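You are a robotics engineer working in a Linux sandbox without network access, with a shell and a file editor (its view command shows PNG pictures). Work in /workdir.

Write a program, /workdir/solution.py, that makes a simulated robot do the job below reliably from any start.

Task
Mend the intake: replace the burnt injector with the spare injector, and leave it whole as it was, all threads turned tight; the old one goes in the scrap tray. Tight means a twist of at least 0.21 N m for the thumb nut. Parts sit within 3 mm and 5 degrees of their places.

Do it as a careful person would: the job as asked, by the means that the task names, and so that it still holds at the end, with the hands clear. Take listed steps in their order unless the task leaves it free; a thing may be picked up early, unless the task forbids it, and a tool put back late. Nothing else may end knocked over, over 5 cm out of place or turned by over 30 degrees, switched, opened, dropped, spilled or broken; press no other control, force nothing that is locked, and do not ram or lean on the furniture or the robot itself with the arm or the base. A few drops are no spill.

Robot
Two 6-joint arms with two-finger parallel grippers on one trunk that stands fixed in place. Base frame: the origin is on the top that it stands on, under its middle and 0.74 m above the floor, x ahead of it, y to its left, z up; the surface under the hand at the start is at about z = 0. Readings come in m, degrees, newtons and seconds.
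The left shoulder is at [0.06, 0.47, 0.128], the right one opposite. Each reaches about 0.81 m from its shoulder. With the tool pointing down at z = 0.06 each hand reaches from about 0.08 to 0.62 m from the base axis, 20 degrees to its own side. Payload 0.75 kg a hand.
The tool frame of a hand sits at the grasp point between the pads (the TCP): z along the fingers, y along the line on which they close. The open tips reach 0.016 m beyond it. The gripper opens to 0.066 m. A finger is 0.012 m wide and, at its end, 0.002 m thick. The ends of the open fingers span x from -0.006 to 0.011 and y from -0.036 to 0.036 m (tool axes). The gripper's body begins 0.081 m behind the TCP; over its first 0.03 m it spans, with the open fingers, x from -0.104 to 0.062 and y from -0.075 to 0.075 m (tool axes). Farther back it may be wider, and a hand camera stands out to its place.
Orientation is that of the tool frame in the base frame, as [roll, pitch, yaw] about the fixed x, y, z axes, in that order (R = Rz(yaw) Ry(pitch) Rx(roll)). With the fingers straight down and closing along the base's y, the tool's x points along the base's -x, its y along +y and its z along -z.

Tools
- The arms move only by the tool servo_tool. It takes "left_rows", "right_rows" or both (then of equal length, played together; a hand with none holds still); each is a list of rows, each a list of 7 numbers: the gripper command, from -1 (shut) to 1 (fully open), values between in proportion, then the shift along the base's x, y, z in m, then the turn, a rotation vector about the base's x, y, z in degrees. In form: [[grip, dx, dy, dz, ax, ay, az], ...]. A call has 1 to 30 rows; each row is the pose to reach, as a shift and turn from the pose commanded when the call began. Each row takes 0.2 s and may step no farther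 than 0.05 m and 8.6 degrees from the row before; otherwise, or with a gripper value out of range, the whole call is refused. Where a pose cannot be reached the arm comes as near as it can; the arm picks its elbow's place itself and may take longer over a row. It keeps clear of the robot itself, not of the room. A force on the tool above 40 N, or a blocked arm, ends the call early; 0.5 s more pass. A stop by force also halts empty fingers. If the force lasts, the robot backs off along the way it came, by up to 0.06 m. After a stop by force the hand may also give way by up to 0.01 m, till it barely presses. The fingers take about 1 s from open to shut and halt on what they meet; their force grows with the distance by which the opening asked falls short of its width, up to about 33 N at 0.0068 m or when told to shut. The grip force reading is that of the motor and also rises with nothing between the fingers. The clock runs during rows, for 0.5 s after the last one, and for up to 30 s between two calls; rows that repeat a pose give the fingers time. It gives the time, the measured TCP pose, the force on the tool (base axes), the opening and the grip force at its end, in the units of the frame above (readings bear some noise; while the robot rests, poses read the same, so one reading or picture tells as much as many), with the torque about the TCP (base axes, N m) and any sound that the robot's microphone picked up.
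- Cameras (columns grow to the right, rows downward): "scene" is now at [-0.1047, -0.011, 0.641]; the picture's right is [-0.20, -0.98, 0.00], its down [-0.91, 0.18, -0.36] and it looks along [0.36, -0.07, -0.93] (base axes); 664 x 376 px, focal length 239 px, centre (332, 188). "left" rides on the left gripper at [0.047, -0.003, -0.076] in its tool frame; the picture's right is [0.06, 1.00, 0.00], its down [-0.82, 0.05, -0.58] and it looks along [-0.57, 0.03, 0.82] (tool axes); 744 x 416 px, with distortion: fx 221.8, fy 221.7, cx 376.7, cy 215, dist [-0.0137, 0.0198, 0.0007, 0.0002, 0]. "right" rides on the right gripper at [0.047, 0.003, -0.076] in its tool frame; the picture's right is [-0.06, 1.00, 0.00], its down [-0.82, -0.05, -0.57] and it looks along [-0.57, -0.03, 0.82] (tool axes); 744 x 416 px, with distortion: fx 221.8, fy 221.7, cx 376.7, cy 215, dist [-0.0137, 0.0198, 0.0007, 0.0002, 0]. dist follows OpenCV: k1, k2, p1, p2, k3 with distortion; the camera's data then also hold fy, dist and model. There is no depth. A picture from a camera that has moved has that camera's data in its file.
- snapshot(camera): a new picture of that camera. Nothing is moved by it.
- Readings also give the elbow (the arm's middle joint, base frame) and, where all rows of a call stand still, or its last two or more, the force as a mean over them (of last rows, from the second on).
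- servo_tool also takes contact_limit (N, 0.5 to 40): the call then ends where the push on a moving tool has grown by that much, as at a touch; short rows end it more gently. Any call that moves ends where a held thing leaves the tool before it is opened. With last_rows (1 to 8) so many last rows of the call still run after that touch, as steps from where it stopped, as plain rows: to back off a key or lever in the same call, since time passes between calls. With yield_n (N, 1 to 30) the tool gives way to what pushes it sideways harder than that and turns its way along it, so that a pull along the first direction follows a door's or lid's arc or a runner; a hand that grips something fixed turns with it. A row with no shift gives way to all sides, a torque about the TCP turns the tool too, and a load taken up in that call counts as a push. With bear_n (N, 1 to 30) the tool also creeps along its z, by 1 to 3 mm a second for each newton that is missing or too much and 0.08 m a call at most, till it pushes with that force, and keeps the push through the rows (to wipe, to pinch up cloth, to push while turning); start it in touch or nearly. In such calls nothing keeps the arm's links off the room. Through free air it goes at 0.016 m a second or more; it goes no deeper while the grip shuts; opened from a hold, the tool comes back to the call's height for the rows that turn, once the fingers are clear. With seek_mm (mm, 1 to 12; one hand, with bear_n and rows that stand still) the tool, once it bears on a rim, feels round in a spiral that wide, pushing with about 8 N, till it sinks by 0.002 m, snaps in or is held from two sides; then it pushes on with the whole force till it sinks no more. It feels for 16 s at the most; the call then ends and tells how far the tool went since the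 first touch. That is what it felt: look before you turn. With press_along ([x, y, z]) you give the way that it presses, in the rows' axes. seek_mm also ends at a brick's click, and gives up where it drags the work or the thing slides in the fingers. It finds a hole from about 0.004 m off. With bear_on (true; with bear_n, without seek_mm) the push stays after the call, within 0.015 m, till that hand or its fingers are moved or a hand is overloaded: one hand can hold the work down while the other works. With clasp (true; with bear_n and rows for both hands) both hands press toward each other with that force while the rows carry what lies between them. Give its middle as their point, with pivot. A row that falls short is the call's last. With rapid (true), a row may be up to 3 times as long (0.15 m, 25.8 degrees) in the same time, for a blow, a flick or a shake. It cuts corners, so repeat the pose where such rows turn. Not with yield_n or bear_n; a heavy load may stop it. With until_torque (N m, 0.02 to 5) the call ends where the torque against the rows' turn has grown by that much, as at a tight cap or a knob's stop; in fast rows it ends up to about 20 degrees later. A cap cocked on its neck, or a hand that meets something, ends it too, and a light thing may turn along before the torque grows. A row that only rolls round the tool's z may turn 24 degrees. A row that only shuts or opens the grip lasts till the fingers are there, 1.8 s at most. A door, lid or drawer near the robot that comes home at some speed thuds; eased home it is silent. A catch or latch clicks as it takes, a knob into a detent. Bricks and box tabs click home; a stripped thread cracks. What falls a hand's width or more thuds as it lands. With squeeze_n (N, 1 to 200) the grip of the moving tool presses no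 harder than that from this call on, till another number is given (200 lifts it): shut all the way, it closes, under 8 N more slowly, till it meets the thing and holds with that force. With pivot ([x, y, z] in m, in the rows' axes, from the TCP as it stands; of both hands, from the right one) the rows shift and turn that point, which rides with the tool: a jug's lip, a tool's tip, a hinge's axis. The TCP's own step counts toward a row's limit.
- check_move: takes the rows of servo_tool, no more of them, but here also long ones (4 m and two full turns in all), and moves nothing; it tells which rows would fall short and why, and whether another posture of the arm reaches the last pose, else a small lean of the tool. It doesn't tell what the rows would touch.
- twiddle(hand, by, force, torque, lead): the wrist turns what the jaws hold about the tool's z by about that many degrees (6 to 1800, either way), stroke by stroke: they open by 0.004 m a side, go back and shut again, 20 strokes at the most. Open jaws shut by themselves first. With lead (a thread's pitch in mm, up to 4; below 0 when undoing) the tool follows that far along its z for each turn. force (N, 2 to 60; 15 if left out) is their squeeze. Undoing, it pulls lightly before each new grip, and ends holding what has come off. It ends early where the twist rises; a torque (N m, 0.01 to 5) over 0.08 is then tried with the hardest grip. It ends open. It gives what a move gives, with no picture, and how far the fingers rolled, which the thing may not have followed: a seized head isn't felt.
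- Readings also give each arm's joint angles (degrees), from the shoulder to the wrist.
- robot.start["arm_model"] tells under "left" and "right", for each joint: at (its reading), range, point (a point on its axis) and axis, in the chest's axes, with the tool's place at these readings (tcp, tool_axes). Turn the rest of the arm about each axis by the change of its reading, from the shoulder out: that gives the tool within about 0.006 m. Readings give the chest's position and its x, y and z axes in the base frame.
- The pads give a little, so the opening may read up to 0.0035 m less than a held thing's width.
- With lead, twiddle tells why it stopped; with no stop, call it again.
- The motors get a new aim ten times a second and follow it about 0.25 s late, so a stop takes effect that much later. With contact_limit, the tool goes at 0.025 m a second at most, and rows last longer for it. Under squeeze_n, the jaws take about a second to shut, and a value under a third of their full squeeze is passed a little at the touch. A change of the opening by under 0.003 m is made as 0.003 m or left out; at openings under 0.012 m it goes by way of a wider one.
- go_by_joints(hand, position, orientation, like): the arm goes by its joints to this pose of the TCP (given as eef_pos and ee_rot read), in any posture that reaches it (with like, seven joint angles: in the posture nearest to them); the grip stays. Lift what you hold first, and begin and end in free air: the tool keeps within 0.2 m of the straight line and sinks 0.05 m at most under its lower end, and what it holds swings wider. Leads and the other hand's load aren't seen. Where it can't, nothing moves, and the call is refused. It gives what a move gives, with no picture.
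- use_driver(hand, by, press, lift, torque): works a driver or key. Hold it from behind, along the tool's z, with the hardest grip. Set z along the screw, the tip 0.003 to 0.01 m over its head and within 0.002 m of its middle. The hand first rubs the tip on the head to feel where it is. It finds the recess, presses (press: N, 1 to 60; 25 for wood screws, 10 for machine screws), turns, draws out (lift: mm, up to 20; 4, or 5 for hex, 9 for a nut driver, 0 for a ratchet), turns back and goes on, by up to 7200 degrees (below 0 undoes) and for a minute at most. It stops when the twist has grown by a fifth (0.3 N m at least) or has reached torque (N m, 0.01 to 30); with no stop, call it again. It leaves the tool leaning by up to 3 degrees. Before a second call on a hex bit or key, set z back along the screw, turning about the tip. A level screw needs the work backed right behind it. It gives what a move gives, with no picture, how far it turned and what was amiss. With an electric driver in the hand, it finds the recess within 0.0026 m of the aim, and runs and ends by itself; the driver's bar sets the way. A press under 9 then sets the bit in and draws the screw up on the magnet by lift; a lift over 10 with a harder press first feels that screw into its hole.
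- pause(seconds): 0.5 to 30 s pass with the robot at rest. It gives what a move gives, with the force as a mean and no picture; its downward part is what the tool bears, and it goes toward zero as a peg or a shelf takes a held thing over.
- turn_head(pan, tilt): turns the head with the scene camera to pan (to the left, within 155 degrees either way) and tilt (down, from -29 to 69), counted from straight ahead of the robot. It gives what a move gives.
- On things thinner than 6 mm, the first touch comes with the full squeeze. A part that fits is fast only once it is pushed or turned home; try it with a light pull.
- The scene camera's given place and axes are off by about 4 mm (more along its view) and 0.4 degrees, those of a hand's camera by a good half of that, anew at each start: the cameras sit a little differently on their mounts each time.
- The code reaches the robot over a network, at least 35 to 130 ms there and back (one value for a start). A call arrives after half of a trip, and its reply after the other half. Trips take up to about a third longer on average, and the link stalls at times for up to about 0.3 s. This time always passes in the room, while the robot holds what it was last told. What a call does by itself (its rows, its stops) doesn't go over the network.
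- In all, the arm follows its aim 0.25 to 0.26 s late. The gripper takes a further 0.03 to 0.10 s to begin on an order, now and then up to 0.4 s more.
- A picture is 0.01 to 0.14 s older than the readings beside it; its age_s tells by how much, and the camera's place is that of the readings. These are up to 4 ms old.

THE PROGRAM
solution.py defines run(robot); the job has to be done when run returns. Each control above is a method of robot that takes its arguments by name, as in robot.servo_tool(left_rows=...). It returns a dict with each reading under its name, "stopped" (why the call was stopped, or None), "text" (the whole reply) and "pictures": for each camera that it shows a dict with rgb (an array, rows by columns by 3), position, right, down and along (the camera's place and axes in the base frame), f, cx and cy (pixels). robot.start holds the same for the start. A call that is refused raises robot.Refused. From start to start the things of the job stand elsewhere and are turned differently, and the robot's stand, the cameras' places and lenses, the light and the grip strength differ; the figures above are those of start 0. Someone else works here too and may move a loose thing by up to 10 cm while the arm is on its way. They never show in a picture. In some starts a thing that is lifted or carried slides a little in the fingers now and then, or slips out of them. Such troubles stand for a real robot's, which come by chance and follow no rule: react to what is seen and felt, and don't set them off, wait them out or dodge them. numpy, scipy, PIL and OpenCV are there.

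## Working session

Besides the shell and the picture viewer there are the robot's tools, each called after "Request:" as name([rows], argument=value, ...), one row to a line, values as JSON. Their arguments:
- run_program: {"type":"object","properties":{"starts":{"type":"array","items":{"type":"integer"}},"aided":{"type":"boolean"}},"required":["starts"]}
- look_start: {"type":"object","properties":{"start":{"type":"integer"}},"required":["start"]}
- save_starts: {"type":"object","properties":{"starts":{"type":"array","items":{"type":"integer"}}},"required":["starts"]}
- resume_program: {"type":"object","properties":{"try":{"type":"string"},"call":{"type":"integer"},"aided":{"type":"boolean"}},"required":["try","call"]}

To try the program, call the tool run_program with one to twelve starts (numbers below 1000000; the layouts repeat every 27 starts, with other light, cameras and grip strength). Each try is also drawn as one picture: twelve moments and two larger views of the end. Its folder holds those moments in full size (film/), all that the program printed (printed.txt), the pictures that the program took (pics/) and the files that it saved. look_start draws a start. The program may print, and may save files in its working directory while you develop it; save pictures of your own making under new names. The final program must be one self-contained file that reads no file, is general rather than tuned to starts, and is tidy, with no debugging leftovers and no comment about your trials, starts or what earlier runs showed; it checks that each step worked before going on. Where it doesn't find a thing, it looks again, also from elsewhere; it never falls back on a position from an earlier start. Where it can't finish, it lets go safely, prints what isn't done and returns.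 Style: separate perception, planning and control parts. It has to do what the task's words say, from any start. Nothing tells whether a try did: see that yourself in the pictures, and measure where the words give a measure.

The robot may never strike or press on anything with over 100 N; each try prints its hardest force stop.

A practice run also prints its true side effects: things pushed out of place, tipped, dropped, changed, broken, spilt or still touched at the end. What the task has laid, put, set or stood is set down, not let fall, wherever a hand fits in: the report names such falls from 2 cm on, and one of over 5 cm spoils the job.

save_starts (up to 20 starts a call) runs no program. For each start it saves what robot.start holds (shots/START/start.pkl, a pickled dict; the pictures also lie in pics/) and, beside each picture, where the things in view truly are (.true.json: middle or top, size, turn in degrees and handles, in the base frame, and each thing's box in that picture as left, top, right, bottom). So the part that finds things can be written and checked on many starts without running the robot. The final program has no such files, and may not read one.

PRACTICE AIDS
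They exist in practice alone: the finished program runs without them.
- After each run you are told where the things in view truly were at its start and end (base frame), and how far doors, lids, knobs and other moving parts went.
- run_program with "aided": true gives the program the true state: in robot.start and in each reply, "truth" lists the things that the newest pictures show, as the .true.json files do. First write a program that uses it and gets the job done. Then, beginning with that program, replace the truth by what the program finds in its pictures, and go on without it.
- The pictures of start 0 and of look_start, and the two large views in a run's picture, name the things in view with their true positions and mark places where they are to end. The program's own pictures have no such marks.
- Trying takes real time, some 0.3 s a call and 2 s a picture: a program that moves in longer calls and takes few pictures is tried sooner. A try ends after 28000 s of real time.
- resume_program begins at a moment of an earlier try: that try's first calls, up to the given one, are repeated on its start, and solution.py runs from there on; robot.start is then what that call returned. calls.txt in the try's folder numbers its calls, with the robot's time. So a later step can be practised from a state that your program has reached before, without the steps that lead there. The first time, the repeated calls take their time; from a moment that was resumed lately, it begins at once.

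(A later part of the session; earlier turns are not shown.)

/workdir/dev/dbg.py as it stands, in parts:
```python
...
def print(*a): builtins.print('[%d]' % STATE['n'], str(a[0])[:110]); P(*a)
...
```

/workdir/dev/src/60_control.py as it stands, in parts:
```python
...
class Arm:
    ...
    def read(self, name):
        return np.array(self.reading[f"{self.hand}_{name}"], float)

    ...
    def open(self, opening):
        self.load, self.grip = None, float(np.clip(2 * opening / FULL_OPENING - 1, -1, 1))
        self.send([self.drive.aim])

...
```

```bash
cd /workdir/runs; awk -F'[][ ]+' '($2>=85 && $2<=135) || ($2>=190 && $2<=310)' 027_start54/dbg.txt | cut -c1-220 | grep -v "look#\|settle"
```

```text
[ 85  155]   STOP stopped in row 1 (left hand): the held thing left the tool; the commanded pose is now the 
[ 87  158] Setback while trying to set the thumb nut aside: the part slipped out of the fingers.
[ 88  158]   track thumb nut True [121.9  16.5 133.8] y-0.9 t0.0 0.73/68 TRUE [120.  14. 149.] y-9.0 t0
[ 88  158]   find#12 thumb nut 0.72 [121.9  16.5 133.8] y-0.9 t0.0 0.72/64 0.20/36 0.00/0 0.88/10 0.00/0 0.00/0 0.00/0 0.89/11 0.73/68 TRUE [120.  14. 149.] y-9.0 t0
[ 88  158] TRANSFER thumb nut ('left', 'lean 0', 'yaw 33', 0.028, 0.013, 0.0) 1.4s
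[ 92  166]   track thumb nut True [122.   16.3 134.3] y-57.3 t0.0 0.81/71 TRUE [120.  14. 149.] y-9.0 t0
[ 94  169]   track thumb nut True [121.8  16.4 133.3] y-57.4 t0.0 0.75/72 TRUE [120.  14. 149.] y-9.0 t0
[ 97  172]   track thumb nut True [121.7  16.9 133.1] y-57.4 t0.0 0.85/74 TRUE [120.  14. 149.] y-9.0 t0
[ 98  174]   shut True 26.2 32.6 [124.   18.4 166.3]
[ 99  176] SPOT [ 20. 240.   0.] y-90.0 t0.0 lean 0   1.2s
[101  181]   inhand True 0.71/79 0.73/81 [ 0.1  0.1 -0.6] [ 0.   0.4 -0. ] [ 16.6 238.9  24.2] y-90.6 t0.4 TRUE [ 15. 236.  41.] y-42.0 t1
[103  183]   inhand True 0.69/81 0.69/80 [ 0.2  0.  -0.2] [ 0.   0.2 -0. ] [ 18.3 239.7   5.1] y-90.3 t0.4 TRUE [ 17. 236.  22.] y-42.0 t1
[107  187]   press True from [0.3 0.3 3.5] to [ 0.4 -0.9 -1.2] F [ 0.4  5.8 23.9]
[111  191]   track thumb nut True [ 21.8 239.   -1.1] y-90.1 t0.0 0.93/72 TRUE [ 20. 236.  16.] y-42.0 t0
[111  191] TRANSFER fuel cap ('left', 'lean 0', 'yaw -90', 0.022, 0.013, 0.0) 1.5s
[114  197]   track fuel cap True [122.   52.6 121.6] y-0.6 t0.0 0.74/132 TRUE [120.  45. 133.] y-90.0 t0
[114  197]   track fuel cap True [122.   52.7 121.6] y-0.6 t0.0 0.73/132 TRUE [120.  45. 133.] y-90.0 t0
[118  202]   track fuel cap True [122.   52.7 121.9] y-0.7 t0.0 0.68/124 TRUE [120.  45. 133.] y-90.0 t0
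[118  202]   track fuel cap True [122.   52.8 121.9] y-0.7 t0.0 0.69/124 TRUE [120.  45. 133.] y-90.0 t0
[120  204]   track fuel cap True [121.9  52.8 121.7] y-0.8 t0.0 0.64/132 TRUE [120.  45. 133.] y-90.0 t0
[120  204]   track fuel cap True [121.9  52.8 121.8] y-0.8 t0.0 0.64/131 TRUE [120.  45. 133.] y-90.0 t0
[121  207]   shut True 20.6 32.9 [122.2  49.8 142.7]
[122  210] SPOT [260. 360.   0.] y90.0 t0.0 lean 0   1.9s
[122  210] DROP fuel cap carry 1 travel row 11/22
[125  223] Setback while trying to set the fuel cap aside: the part slipped out of the fingers.
[126  223]   track fuel cap True [241.  232.   27.1] y-5.5 t155.0 0.52/168 0.56/172 TRUE [238. 229.  13.] y87.0 t155
[126  223]   find#22 fuel cap 0.4 [241.  232.   27.1] y-5.5 t155.0 0.00/0 0.00/0 0.29/210 0.23/166 0.18/161 0.25/148 0.25/188 0.37/176 0.41/166 0.22/157 0.27/167 0.27/175 0.52/168 0.56/172 TRUE [238. 229.  13.] y87.0 t15
[129  235]   track fuel cap True [235.2 238.2  11. ] y-90.4 t90.0 0.37/151 0.43/184 TRUE [238. 229.  13.] y87.0 t155
[129  235]   find#23 fuel cap 0.41 [235.2 238.2  11. ] y-90.4 t90.0 0.00/0 0.00/0 0.31/147 0.00/83 0.42/166 0.01/67 0.34/123 0.00/67 0.31/169 0.01/88 0.25/149 0.01/74 0.37/151 0.43/184 TRUE [238. 229.  13.] y87.0 t155
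[132  248]   track fuel cap True [242.8 231.9  26.7] y-5.3 t155.0 0.81/158 TRUE [238. 229.  13.] y87.0 t155
[132  248]   find#24 fuel cap 0.62 [242.8 231.9  26.7] y-5.3 t155.0 0.00/0 0.00/0 0.53/152 0.26/166 0.30/144 0.11/107 0.30/169 0.22/148 0.62/165 0.06/130 0.44/153 0.09/119 0.81/158 TRUE [238. 229.  13.] y87.0 t155
[132  248] TRANSFER burnt injector ('right', 'lean 0', 'yaw -0', 0.0196, 0.013, 0.0) 0.1s
[192  349]   track spare injector True [122.1  52.7  65.5] y-0.1 t0.0 0.66/136 TRUE [113.  50. 100.] y-90.0 t1
[192  349]   track spare injector True [122.2  52.7  65.4] y-0.2 t0.0 0.65/134 TRUE [113.  50. 100.] y-90.0 t1
[192  349] TRANSFER fuel cap ('left', 'lean 11', 'yaw -88', 0.0086, 0.013, 3.0) 3.4s
[195  359]   track fuel cap True [243.3 230.9  26.9] y-6.0 t155.0 0.71/170 TRUE [238. 229.  13.] y87.0 t155
[198  362]   track fuel cap True [243.9 231.9  28.8] y-5.9 t155.0 0.67/158 TRUE [238. 229.  13.] y87.0 t155
[201  365]   track fuel cap True [244.2 231.3  29. ] y-6.1 t155.0 0.64/122 TRUE [238. 229.  13.] y87.0 t155
[204  369]   shut True 6.6 32.7 [239.1 197.   35.2]
[205  371] SPOT [220. 320.  26.] y135.0 t155.0 lean 14 STOPOVER  3.2s
[208  383]   inhand True 0.67/112 0.67/114 [0.1 0.9 1.2] [-0.2 -1.1  1.2] [219.5 321.6  44.9] y134.2 t155.2 TRUE [215. 319.  29.] y-134.0 t156
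[210  385]   inhand True 0.72/113 0.72/114 [-0.   0.1  0.3] [ 0.4  0.  -0.1] [219.3 318.3  29.4] y134.9 t155.1 TRUE [214. 315.  14.] y-134.0 t156
[215  390]   press True from [ 0.6 -0.6  5. ] to [ 0.5  1.8 -3.7] F [ 2.1  4.  11.2]
[219  393]   track fuel cap True [215.9 321.   23.8] y135.2 t155.0 0.69/161 TRUE [213. 316.  13.] y-130.0 t155
[219  393] TRANSFER fuel cap ('left', 'lean 51', 'yaw -141', 0.0086, 0.013, 3.0) 3.1s
[223  406]   track fuel cap True [214.1 318.   25.2] y135.6 t155.0 0.45/67 0.46/61 TRUE [213. 316.  13.] y-130.0 t155
[226  410]   track fuel cap True [214.5 318.1  26. ] y135.4 t155.0 0.42/59 0.44/73 TRUE [213. 316.  13.] y-130.0 t155
[228  412]   track fuel cap True [214.9 318.4  26.3] y136.5 t155.0 0.54/76 0.61/75 TRUE [213. 316.  13.] y-130.0 t155
[232  417]   shut True 6.6 33.2 [240.9 345.6  29.7]
[233  419] SPOT [300.  400.   31.7] y-45.0 t45.0 lean 60 STOPOVER TUMBLE 2.8s
[236  428]   inhand True 0.39/41 0.65/38 [-1.7 -0.4  0.9] [ 1.  -4.9  0.2] [298.  397.6  50.8] y-44.5 t49.1 TRUE [284. 388.  60.] y-136.0 t43
[238  431]   inhand False 0.67/22 0.67/21 [0. 0. 0.] [0. 0. 0.] [301.1 400.3  36.4] y-45.1 t44.6 TRUE [287. 392.  46.] y-137.0 t38
[246  438]   press True from [-0.3 -0.3  4.6] to [ 0.5  0.8 -7.8] F [ 1.   3.6 12.4]
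[250  442]   find#49 fuel cap 0.0 None 0.00/0 0.00/0 0.04/130 0.03/125 0.17/107 0.04/112 0.08/111 0.06/86 0.08/125 0.14/85 0.04/97 0.20/79 TRUE [310. 369.  11.] y-153.0 t88
[252  447]   find#50 fuel cap 0.83 [315.3 386.7  11.2] y166.1 t91.0 0.40/75 0.23/88 0.48/53 0.36/64 0.84/56 0.73/65 0.47/65 0.40/55 0.38/50 0.42/66 0.45/54 0.16/23 TRUE [310. 369.  11.] y-153.0 t88
[255  455]   track fuel cap True [318.2 385.2  12.3] y25.6 t90.0 0.69/183 TRUE [310. 369.  11.] y-153.0 t88
[255  455]   find#51 fuel cap 0.67 [318.2 385.2  12.3] y25.6 t90.0 0.00/0 0.00/0 0.18/156 0.28/180 0.67/185 0.53/185 0.17/175 0.21/146 0.23/167 0.24/151 0.25/155 0.22/143 0.69/183 TRUE [310. 369.  11.] y-153.0 t88
[255  455] TRANSFER fuel cap ('left', 'lean 20', 'yaw 30', 0.0086, 0.013, 3.0) 3.0s
[258  467]   track fuel cap True [316.8 385.5  13.2] y26.1 t90.0 0.67/181 TRUE [310. 369.  11.] y-153.0 t88
[261  470]   track fuel cap True [316.7 385.3  13.7] y-153.7 t90.0 0.67/165 TRUE [310. 369.  11.] y-153.0 t88
[264  472]   track fuel cap True [316.7 384.9  14. ] y-153.6 t90.0 0.51/160 0.54/160 TRUE [310. 369.  11.] y-153.0 t88
[267  476]   shut True 6.6 32.7 [352.8 380.4  22.8]
[268  478] SPOT [420.  440.    5.5] y180.0 t30.0 lean 47 STOPOVER TUMBLE 3.3s
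[270  487]   inhand True 0.57/147 0.59/151 [-0.7  0.2  0.1] [0.  0.7 0.5] [419.5 437.3  21.6] y178.6 t29.4 TRUE [405. 442.  27.] y93.0 t28
[272  489]   inhand True 0.59/145 0.59/151 [-0.1  0.1  0.2] [ 0.1 -0.   0.1] [418.5 440.8  11.2] y179.9 t29.7 TRUE [404. 444.  17.] y95.0 t29
[277  494]   press True from [-0.2  0.5  4.4] to [-0.2 -0.1  2.1] F [-0.2 -0.2  7.7]
[281  498]   track fuel cap True [417.  439.9   1.3] y176.6 t0.0 0.70/188 TRUE [411. 444.  12.] y88.0 t0
[281  498]   find#57 fuel cap 0.65 [417.  439.9   1.3] y176.6 t0.0 0.00/0 0.00/0 0.66/190 0.28/195 0.37/155 0.21/197 0.25/180 0.23/178 0.22/176 0.22/182 0.31/159 0.32/189 0.70/188 TRUE [411. 444.  12.] y88.0 t0
[281  498] TRANSFER fuel cap ('left', 'lean 0', 'yaw 87', 0.022, 0.013, 0.0) 0.0s
[285  512]   track fuel cap True [418.7 442.    3.2] y177.6 t0.0 0.83/143 TRUE [411. 444.  12.] y88.0 t0
[289  516]   track fuel cap True [418.8 441.4   4.1] y177.6 t0.0 0.84/142 TRUE [411. 444.  12.] y88.0 t0
[291  518]   track fuel cap True [418.9 441.2   3.9] y177.6 t0.0 0.75/144 TRUE [411. 444.  12.] y88.0 t0
[292  519]   shut True 20.6 33.5 [420.  443.3  25.3]
[293  522] SPOT [122.   52.5 121.2] y-0.4 t0.0 lean 0   0.0s
[296  531]   inhand True 0.71/152 0.73/158 [0.2 0.1 0.4] [ 0.   5.5 -0.4] [122.6  52.6 156.2] y0.3 t5.8 TRUE [121.  43. 167.] y-89.0 t7
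[298  533]   inhand True 0.69/154 0.69/155 [-0.1  0.1  0.2] [ 0.  -0.1 -0. ] [121.8  52.9 143.3] y-0.7 t0.4 TRUE [120.  45. 155.] y-90.0 t1
[307  542]   press True from [-0.2  0.2 22.1] to [ 0.2 -0.2 -0.7] F [-1.1 -0.5 11.9]
```

```bash
cd /workdir/runs; python3 - <<'E'
import glob,re,numpy as np
np.set_printoptions(suppress=True,precision=1,linewidth=200)
fin=[];big=[]
for d in sorted(glob.glob('027_*')):
    T=open(d+'/dbg.txt').read().split('\n')
    for k,l in enumerate(T):
        if '  settle' in l:
            e=[np.array(x.split(),float) for x in re.findall(r'\[([-\d. ]+)\]',l[11:])]
            nxt=T[k+1]
            kind='shut' if 'shut' in nxt else 'press' if 'press' in nxt else 'other'
            nut='turn' in T[k+2] if k+2<len(T) else False
            fin.append((kind,nut,len(e)-1,*e[-1]))
            if kind!='other' and (np.hypot(*e[-1][:2])>1.8 or abs(e[-1][2])>3): print(d,l[:150],kind,nut)
for kind in ('shut','press','other'):
  for nut in (False,True):
    a=np.array([f[2:] for f in fin if f[0]==kind and f[1]==nut])
    if len(a): print(kind,nut,len(a),'tries',np.bincount(a[:,0].astype(int)),'xy pct',np.percentile(np.hypot(a[:,1],a[:,2]),[50,90,99,100]),'z',np.percentile(a[:,3],[0,5,50,95,100]))
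E
```

```text
027_start57 [130  249]   settle [ 1.2  1.5 -0.6] [ 1.2 -3.5  4.2] [1.  0.3 0.6] [-0.7  1.9 -1.6] press False
027_start57 [316  515]   settle [1.5 0.3 0.5] [ 1.1  0.5 -0.2] [ 0.1 -0.  -2.9] [ 0.6 -0.4 -3.2] press False
027_start59 [326  499]   settle [ 0.3  2.5 12.2] [-0.7  1.6 -1.5] [-1.6 -1.8 -2.3] shut True
shut False 104 tries [48 27 16 13] xy pct [0.6 1.  1.3 1.4] z [-1.8 -1.2 -0.1  1.1  1.7]
shut True 161 tries [20 74 67] xy pct [0.5 1.  1.7 2.4] z [-2.8 -1.4 -0.3  1.   2.1]
press False 89 tries [24 26 18 21] xy pct [0.5 0.9 1.6 2. ] z [-3.2 -1.6 -0.3  1.4  1.5]
other False 240 tries [115  85  30  10] xy pct [0.8 1.4 2.  2.7] z [-6.2 -2.6 -0.3  1.8  3.1]
```

```bash
cd /workdir/dev && ls && wc -l src/*.py && cat b.sh && cat src/10_geometry.py src/20_solids.py src/25_things.py
```

```text
FP.pkl
P1.pkl
P2.pkl
a1.py
a2.py
an1.py
b.sh
ba0.py
c2.py
c3.py
calib.py
dbg.py
ds.py
e1.py
e10.py
e11.py
e12.py
e2.py
e3.py
e4.py
e5.py
e6.py
e7.py
e8.py
e9.py
ed.py
explib.py
lay.py
lib.py
mis.py
mont.py
pm.py
rep.py
s1.py
sheet.py
src
src_old1
src_old2
src_old3
src_old4
src_old5
t1.py
t2.py
t3.py
t4.py
t5.py
t6.py
t7.py
t8.py
td.py
tf.py
tfa.sh
tp.py
z1.py
z2.py
z3.py
z4.py
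   122 src/10_geometry.py
   143 src/20_solids.py
   165 src/25_things.py
   218 src/30_views.py
   167 src/35_find.py
    86 src/36_hand.py
   149 src/38_scene.py
    61 src/40_arm.py
   399 src/45_plan.py
   220 src/60_control.py
   468 src/65_job.py
  2198 total
cd /workdir/dev; cat src/[1-6]*.py dbg.py $1 > ../solution.py; python3 -c "import ast;ast.parse(open('../solution.py').read())"
import itertools
from contextlib import contextmanager
from dataclasses import dataclass, field, replace

import cv2
import numpy as np
from scipy.spatial import ConvexHull
from scipy.spatial.transform import Rotation

# ======================================================================================
# Geometry: poses are 4 x 4 matrices, lengths are metres, angles are degrees
# ======================================================================================

MM = 0.001
X, Y, Z = np.eye(3)
DOWN = np.diag([-1.0, 1.0, -1.0])


def unit(vector):
    vector = np.asarray(vector, float)
    return vector / np.maximum(np.linalg.norm(vector, axis=-1, keepdims=True), 1e-12)


def norm(vector):
    return float(np.linalg.norm(vector))


def wrap(angle):
    return (angle + 180.0) % 360.0 - 180.0


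def rotation(vector):
    return Rotation.from_rotvec(np.asarray(vector, float), degrees=True).as_matrix()


def about_y(angle):
    c, s = np.cos(np.radians(angle)), np.sin(np.radians(angle))
    return np.array([[c, 0, s], [0, 1, 0], [-s, 0, c]])


def about_z(angle):
    c, s = np.cos(np.radians(angle)), np.sin(np.radians(angle))
    return np.array([[c, -s, 0], [s, c, 0], [0, 0, 1]])


def rotation_vector(matrix):
    return Rotation.from_matrix(matrix[:3, :3]).as_rotvec(degrees=True)


def pose(position=(0.0, 0.0, 0.0), axes=None):
    result = np.eye(4)
    result[:3, 3] = position
    if axes is not None:
        result[:3, :3] = axes
    return result


def upright(position, yaw=0.0):
    return pose(position, about_z(yaw))


def inverse(frame):
    return pose(-frame[:3, :3].T @ frame[:3, 3], frame[:3, :3].T)


def apply(frame, points):
    return np.asarray(points, float) @ frame[:3, :3].T + frame[:3, 3]


def shifted(frames, shift):
    result = frames.copy()
    result[..., :3, 3] += shift
    return result


def backed(frames, way):
    """Poses drawn back along their own z."""
    return shifted(frames, -way * frames[..., :3, 2])


def lean(tools):
    """How far tools are from pointing down."""
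    return np.degrees(np.arccos(np.clip(-tools[..., 2, 2], -1, 1)))


def yaws(step):
    return [upright((0, 0, 0), yaw) for yaw in range(0, 360, step)]


def turn_about(point, vector):
    axes = rotation(vector)
    return pose(point - axes @ point, axes)


def heading(vector):
    return float(np.degrees(np.arctan2(vector[1], vector[0])))


def angle_between(first, second):
    return float(np.degrees(np.arctan2(norm(np.cross(first, second)), np.dot(first, second))))


def swing(first, second):
    """The shortest rotation vector that takes one direction to another."""
    return unit(np.cross(first, second)) * angle_between(first, second)


def axes_along(direction):
    """Some right-handed axes whose z is the given direction."""
    z = unit(direction)
    x = unit(np.cross(Y if abs(z[1]) < 0.9 else X, z))
    return np.column_stack([x, np.cross(z, x), z])


def difference(goal, now):
    """Shift and rotation vector, in the parent frame, that take one pose to another."""
    return goal[:3, 3] - now[:3, 3], rotation_vector(goal[:3, :3] @ now[:3, :3].T)


def between(first, second, share):
    shift, turn = difference(second, first)
    return pose(first[:3, 3] + share * shift, rotation(share * turn) @ first[:3, :3])


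# ======================================================================================
# Perception, part 1: the shapes of the things
# ======================================================================================

class Rod:
    """A round cylinder between two points, given in millimetres."""

    def __init__(self, start, end, radius, colour, spacing=1.6):
        start, end = np.array(start, float) * MM, np.array(end, float) * MM
        self.frame = pose(start, axes_along(end - start))
        self.inverse = inverse(self.frame)
        self.length, self.radius = norm(end - start), radius * MM
        self.middle, self.extent = (start + end) / 2, np.hypot(self.length / 2, self.radius)
        sides = np.array([-1, 1]) * self.radius
        self.corners = apply(self.frame, list(itertools.product(sides, sides, (0, self.length))))
        self.colour = np.array(colour, float)
        self.around = max(10, int(2 * np.pi * radius / spacing))
        self.along = int(self.length / MM / spacing)

    def distance(self, points):
        local = apply(self.inverse, points)
        radial = np.hypot(local[:, 0], local[:, 1]) - self.radius
        axial = np.abs(local[:, 2] - self.length / 2) - self.length / 2
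        return np.where((radial > 0) & (axial > 0), np.hypot(radial, axial), np.maximum(radial, axial))

    def hit(self, eye, rays):
        """Distance along each ray (inf for a miss) and the normal where it hits."""
        o, d = apply(self.inverse, eye), rays @ self.frame[:3, :3]
        a = np.maximum(d[:, 0] ** 2 + d[:, 1] ** 2, 1e-12)
        b = d[:, :2] @ o[:2]
        square = b * b - a * (o[:2] @ o[:2] - self.radius ** 2)
        root = np.sqrt(np.maximum(square, 0))
        dz = np.where(np.abs(d[:, 2]) < 1e-9, 1e-9, d[:, 2])
        low, high = -o[2] / dz, (self.length - o[2]) / dz
        wall, lid = (-b - root) / a, np.minimum(low, high)
        enter = np.maximum(wall, lid)
        leave = np.minimum((-b + root) / a, np.maximum(low, high))
        radial = (o + enter[:, None] * d) * [1, 1, 0] / self.radius
        normal = np.where((wall > lid)[:, None], radial, -np.sign(dz)[:, None] * Z)
        hits = (square > 0) & (enter < leave) & (enter > 0)
        return np.where(hits, enter, np.inf), normal @ self.frame[:3, :3].T

    def outline(self, eye):
        """Points on the rims and flanks as seen from the eye, and the tangents there."""
        o = apply(self.inverse, eye)
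        angles = np.arange(self.around) * 2 * np.pi / self.around
        ring = np.column_stack([np.cos(angles), np.sin(angles), 0 * angles])
        points = [self.radius * ring, self.radius * ring + self.length * Z]
        tangents = [np.cross(Z, ring)] * 2
        half = np.arccos(min(1.0, self.radius / max(norm(o[:2]), 1e-9)))
        heights = (np.arange(self.along) + 0.5)[:, None] / max(self.along, 1) * self.length
        for angle in np.arctan2(o[1], o[0]) + np.array([-half, half]):
            points.append(self.radius * np.array([np.cos(angle), np.sin(angle), 0]) + heights * Z)
            tangents.append(np.tile(Z, (self.along, 1)))
        return apply(self.frame, np.vstack(points)), np.vstack(tangents) @ self.frame[:3, :3].T


class Hull:
    """The convex hull of some corners, given in millimetres."""

    def __init__(self, corners, colour, spacing=2.5):
        self.corners = np.array(corners, float) * MM
        self.middle = self.corners.mean(0)
        self.extent = np.linalg.norm(self.corners - self.middle, axis=1).max()
        self.colour = np.array(colour, float)
        hull = ConvexHull(self.corners)
        self.planes = np.unique(np.round(hull.equations, 7), axis=0)
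        edges = set()
        for face, neighbours in enumerate(hull.neighbors):
            for other in neighbours:
                if hull.equations[face, :3] @ hull.equations[other, :3] < 0.999:
                    edges.add(tuple(sorted(set(hull.simplices[face]) & set(hull.simplices[other]))))
        marks = []
        for a, b in sorted(edges):
            count = int(norm(self.corners[b] - self.corners[a]) / MM / spacing)
            marks += [(a, b, (k + 0.5) / count) for k in range(count)]
        self.marks = np.array(marks).reshape(-1, 3)

    def distance(self, points):
        return (points @ self.planes[:, :3].T + self.planes[:, 3]).max(1)

    def hit(self, eye, rays):
        slope = rays @ self.planes[:, :3].T
        slope = np.where(np.abs(slope) < 1e-9, 1e-9, slope)
        crossing = -(self.planes[:, :3] @ eye + self.planes[:, 3]) / slope
        entries = np.where(slope < 0, crossing, -np.inf)
        enter, leave = entries.max(1), np.where(slope > 0, crossing, np.inf).min(1)
        hits = (enter < leave) & (enter > 0)
        return np.where(hits, enter, np.inf), self.planes[entries.argmax(1), :3]

    def outline(self, _eye):
        a, b = (self.corners[self.marks[:, k].astype(int)] for k in (0, 1))
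        return a + self.marks[:, 2:] * (b - a), unit(b - a)


def box(xs, ys, zs, colour, spacing=2.5, frame=None):
    corners = np.array(list(itertools.product(xs, ys, zs)), float)
    return Hull(corners if frame is None else apply(frame, corners), colour, spacing)


def peg(x, y, bottom, top, radius, colour, spacing=1.6):
    return Rod((x, y, bottom), (x, y, top), radius, colour, spacing)


@dataclass(eq=False)
class Body:
    """Shapes at a pose in the base frame."""
    shapes: list
    frame: np.ndarray

    def moved(self, motion):
        return Body(self.shapes, motion @ self.frame)

    @property
    def corners(self):
        return apply(self.frame, np.vstack([shape.corners for shape in self.shapes]))

    @property
    def middle(self):
        return apply(self.frame, self.shapes[0].middle)

    def distance(self, points):
        local = apply(inverse(self.frame), points)
        return np.min([shape.distance(local) for shape in self.shapes], axis=0)


def cast(bodies, eye, rays):
    """Distance (inf for a miss) and expected colour along rays from one point."""
    depth, colour = np.full(len(rays), np.inf), np.zeros((len(rays), 3))
    for body in bodies:
        origin, local = apply(inverse(body.frame), eye), rays @ body.frame[:3, :3]
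        for shape in body.shapes:
            way = shape.middle - origin
            gap = way @ way - shape.extent ** 2
            near = np.flatnonzero(local @ way > (np.sqrt(gap) if gap > 0 else -np.inf))
            if len(near):
                distance, normal = shape.hit(origin, local[near])
                nearer = distance < depth[near]
                light = 0.74 + 0.26 * (normal[nearer] @ body.frame[2, :3])
                depth[near[nearer]], colour[near[nearer]] = distance[nearer], light[:, None] * shape.colour
    return depth, colour


BENCH_BLUE, PLATE_GREY, ALLOY, CAP_GREY = (58, 98, 138), (74, 78, 90), (165, 168, 176), (138, 147, 166)
BRASS, BROWN, YELLOW, STEEL = (150, 114, 25), (78, 46, 22), (220, 184, 35), (160, 164, 172)
BLACK, RED, BLUE, SHADE = (16, 16, 19), (190, 24, 28), (40, 88, 128), (25, 28, 33)
ROBOT_GREY, MAST_BLUE, PAPER = (27, 29, 34), (50, 55, 80), (205, 203, 198)

# The intake's frame stands on the bench under the injector, x toward the flange, y toward the rest.
INTAKE = [
    box((-60, 65), (-85, 75), (0, 12), PLATE_GREY, 4),
    box((-45.2, -19), (26, 66.2), (12, 12.3), RED),
    Rod((-28, 0, 42), (28.3, 0, 42), 22, ALLOY, 2.5),
    box((28.3, 33.4), (-29.3, 29.3), (16.4, 67.3), ALLOY),
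    box((35.7, 48.2), (-33.2, 33.2), (12, 72), BLUE),
    Rod((-50, 0, 42), (-28, 0, 42), 25.3, BLACK, 2.5),
    Rod((-43.4, 0, 42), (-34, 0, 42), 26, STEEL, 2.5),
    peg(0, 0, 42, 88, 14.6, ALLOY),
    peg(0, 0, 88, 88.1, 8.2, SHADE),
    peg(0, -36, 12, 122, 8.1, ALLOY),
    peg(0, -36, 122, 140, 2.7, STEEL, 1.0),
    box((-20, 20), (169.6, 270.5), (0, 19.8), CAP_GREY),
    box((-20, 20), (154.2, 285.8), (0, 3), STEEL),
    peg(0, 190, 19.8, 19.9, 8.4, SHADE),
    peg(0, 250, 19.8, 19.9, 8.4, SHADE),
]
REST_HOLES = [pose((0, 0.19, 0.004)), pose((0, 0.25, 0.004))]
THREAD_PITCH, THREAD_LENGTH = 1 * MM, 6.5 * MM
NUT = [peg(0, 0, 20.9, 30.8, 14, BRASS), peg(0, 0, 0, 20.9, 7.5, BRASS)]
CAP = [peg(0, 0, 0, 22.7, 11, CAP_GREY), Rod((0, 0, 17.4), (0, 35.8, 17.4), 4.1, CAP_GREY),
       Hull([(s * x, y, z) for s in (-1, 1) for x, y in ((6.6, 0), (9.8, -36)) for z in (1, 7.3)], CAP_GREY, 1.6),
       peg(0, -36, 1, 7.3, 9.8, CAP_GREY), peg(0, -36, 7.3, 7.4, 3.3, SHADE, 1.0)]
TRAY = [box((-68, 68), (-52, 52), (0, 38), RED, 3), box((-75, 75), (-60, 60), (38, 45), RED, 3)]
TRAY_FLOOR = 0.004
TRAY_WALLS = [box((-68, 68), (-52, 52), (0, 4), RED, 99),
              *(box((63 * s, 75 * s), (-60, 60), (0, 45), RED, 99) for s in (-1, 1)),
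              *(box((-75, 75), (48 * s, 60 * s), (0, 45), RED, 99) for s in (-1, 1))]
LEAFLET = [Hull([(x, y, z) for x in (-211, 211) for y, z in ((-94, 0), (-92, 0), (55, 264), (57, 264))], PAPER, 6),
           box((-211, 211), (-92, 97), (0, 2), PAPER, 6)]
LEAFLET_SPACE = [Hull([(x, y, z) for x in (-212, 212) for y, z in ((-97, 0), (98, 0), (50, 266), (60, 266))],
                      PAPER, 999)]
MAST = [peg(0, 0, 0, 50, 52, ALLOY, 99), Rod((0, 0, 50), (-140, 0, 455), 32, MAST_BLUE, 99)]
ARM_FOOT = [peg(0, 0, 0, 25, 105, ROBOT_GREY, 99), peg(0, 0, 0, 175, 66, ROBOT_GREY, 99),
            box((-200, -50), (-55, 55), (0, 80), ROBOT_GREY, 99)]


def injector(plastic, metal):
    """An injector on its nozzle, its plug toward -x."""
    plug = pose((0, 0, 35.5), rotation(21 * Y))
    return [peg(0, 0, 22.5, 51.4, 9.8, plastic), peg(0, 0, 1, 22.5, 6.6, 0.6 * np.array(metal)),
            peg(0, 0, 51.4, 67, 5.8, metal), box((-23.5, 0), (-6.4, 6.4), (-4, 3.5), plastic, 1.2, plug),
            box((-24, -23.5), (-4.4, 4.4), (-3.2, 3.2), BLACK, 1.2, plug)]


def finger(side):
    tip = [(x, side * y, 15.5) for x in (-2.2, 7.7) for y in (-0.1, 1.7)]
    root = [(x, side * y, -57) for x in (-26.3, 24.3) for y in (6.4, 27.9)]
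    return [Hull(tip + root, ROBOT_GREY, 1.2),
            Rod((18.8, side * 6.2, -51.1), (18.8, side * 23.7, -51.1), 9, ROBOT_GREY, 0.9),
            box((-26, 20), (side * 6.5, side * 23), (-85, -57), ROBOT_GREY, 99)]


FINGERS = {side: finger(side) for side in (-1, 1)}
PAD = np.array([2.7, 0, 11]) * MM
FULL_OPENING = 0.066


def finger_bodies(tool, opening):
    return [Body(shapes, tool @ pose(side * opening / 2 * Y)) for side, shapes in FINGERS.items()]


def tipped(shapes, turn):
    """The pose in which some shapes, turned from upright, just touch a level surface."""
    axes = rotation(turn)
    lowest = min((shape.outline(Z)[0] @ axes[2]).min() for shape in shapes)
    return pose(-lowest * Z, axes)


@dataclass(eq=False)
class Thing:
    """Something to be found: how it looks and rests, the room it takes, and where it is."""
    name: str
    shapes: list
    telltales: list
    rests: list = field(default_factory=lambda: [np.eye(4)])
    solids: list = None
    round: bool = False
    frame: np.ndarray = None
    last_place: np.ndarray = field(default_factory=lambda: 0.2 * X)

    @property
    def body(self):
        return Body(self.shapes, self.frame)

    @property
    def solid(self):
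        return Body(self.solids or self.shapes, self.frame)

    def angle(self, first, second):
        """How far two poses of the thing are turned against each other; a round thing's spin doesn't count."""
        return angle_between(first[:3, 2], second[:3, 2]) if self.round else norm(difference(first, second)[1])

    def level(self):
        """Take a slight lean out of the pose: it shows poorly, and a thing at rest has one of a few leans."""
        axis = self.frame[:3, 2]
        error = min((angle_between(axis, Z) - angle_between(rest[:3, 2], Z) for rest in self.rests), key=abs)
        if abs(error) < 5:
            self.frame = turn_about(self.body.middle, error * unit(np.cross(axis, Z))) @ self.frame


@dataclass
class Grip:
    """A section for the pads, its axis along z; spins maps the ways round it to their costs."""
    frame: np.ndarray
    width: float
    spins: dict
    can_fit: bool = False


def all_round(step, cost):
    return dict.fromkeys(range(0, 360, step), cost)


@dataclass(eq=False)
class Part(Thing):
    """A piece of the intake. It comes clear of its seat when lifted by its entry.

    Its tumbles are pairs of poses: let go in the first, it tips over into the second.
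    """
    grips: list = None
    tumbles: list = field(default_factory=list)
    seat: np.ndarray = None
    entry: float = 0.0
    stemmed: bool = False
    seated: bool = False
    inspected: bool = False


def an_injector(name, plastic, metal):
    shapes = injector(plastic, metal)
    body = Grip(pose(46 * MM * Z), 19.6 * MM, {0: 0.0, 180: 1.0, **dict.fromkeys((-12, 12, 168, 192), 2.0)}, can_fit=True)
    inlet = Grip(pose(61 * MM * Z), 11.6 * MM, all_round(30, 3.0), can_fit=True)
    nozzle = Grip(pose(14 * MM * Z), 14.5 * MM, all_round(30, 3.0))
    return Part(name, shapes, [((-0.002, 0, 0.039), plastic)],
                rests=[np.eye(4), tipped(shapes, 90 * X), tipped(shapes, -90 * X)],
                grips=[body, inlet, nozzle], seat=pose(66 * MM * Z), entry=22 * MM, stemmed=True)


def a_cap():
    cup = Grip(pose(11 * MM * Z), 22 * MM, {**all_round(15, 2.0), 90: 0.0, 270: 0.0}, can_fit=True)
    pipe = Grip(pose(np.array([0, 25, 17.4]) * MM, about_z(90) @ about_y(90)), 8.6 * MM, all_round(15, 3.0))
    tab = Grip(pose(np.array([0, -27, 4.2]) * MM, about_z(90) @ about_y(90)), 6.3 * MM, {90: 4.0, 270: 4.0})
    falls = [(tilt * way, outcome * way) for way in (Y, -Y) for tilt, outcome in ((15, 0), (30, 0), (110, 90))]
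    return Part("fuel cap", CAP, [((0, -0.003, 0.012), CAP_GREY)],
                rests=[np.eye(4), *(tipped(CAP, turn) for turn in (90 * Y, -90 * Y, 155 * X, 180 * X))],
                tumbles=[(tipped(CAP, start), tipped(CAP, end)) for start, end in [*falls, (45 * X, 0 * X)]],
                grips=[cup, pipe, tab], seat=pose(121 * MM * Z), entry=18 * MM)


def a_nut():
    head = Grip(pose(24 * MM * Z), 28 * MM, {**all_round(30, 1.0), 90: 0.0, 270: 0.0}, can_fit=True)
    stem = Grip(pose(9 * MM * Z), 15 * MM, all_round(30, 3.0))
    return Part("thumb nut", NUT, [((0, 0, 0.022), BRASS)],
                rests=[np.eye(4), tipped(NUT, 73 * X), tipped(NUT, 180 * X)],
                tumbles=[(tipped(NUT, tilt * X), tipped(NUT, 73 * X)) for tilt in (90, 105)],
                grips=[head, stem], seat=pose(np.array([0, -36, 128]) * MM), entry=12 * MM, round=True, stemmed=True)
```

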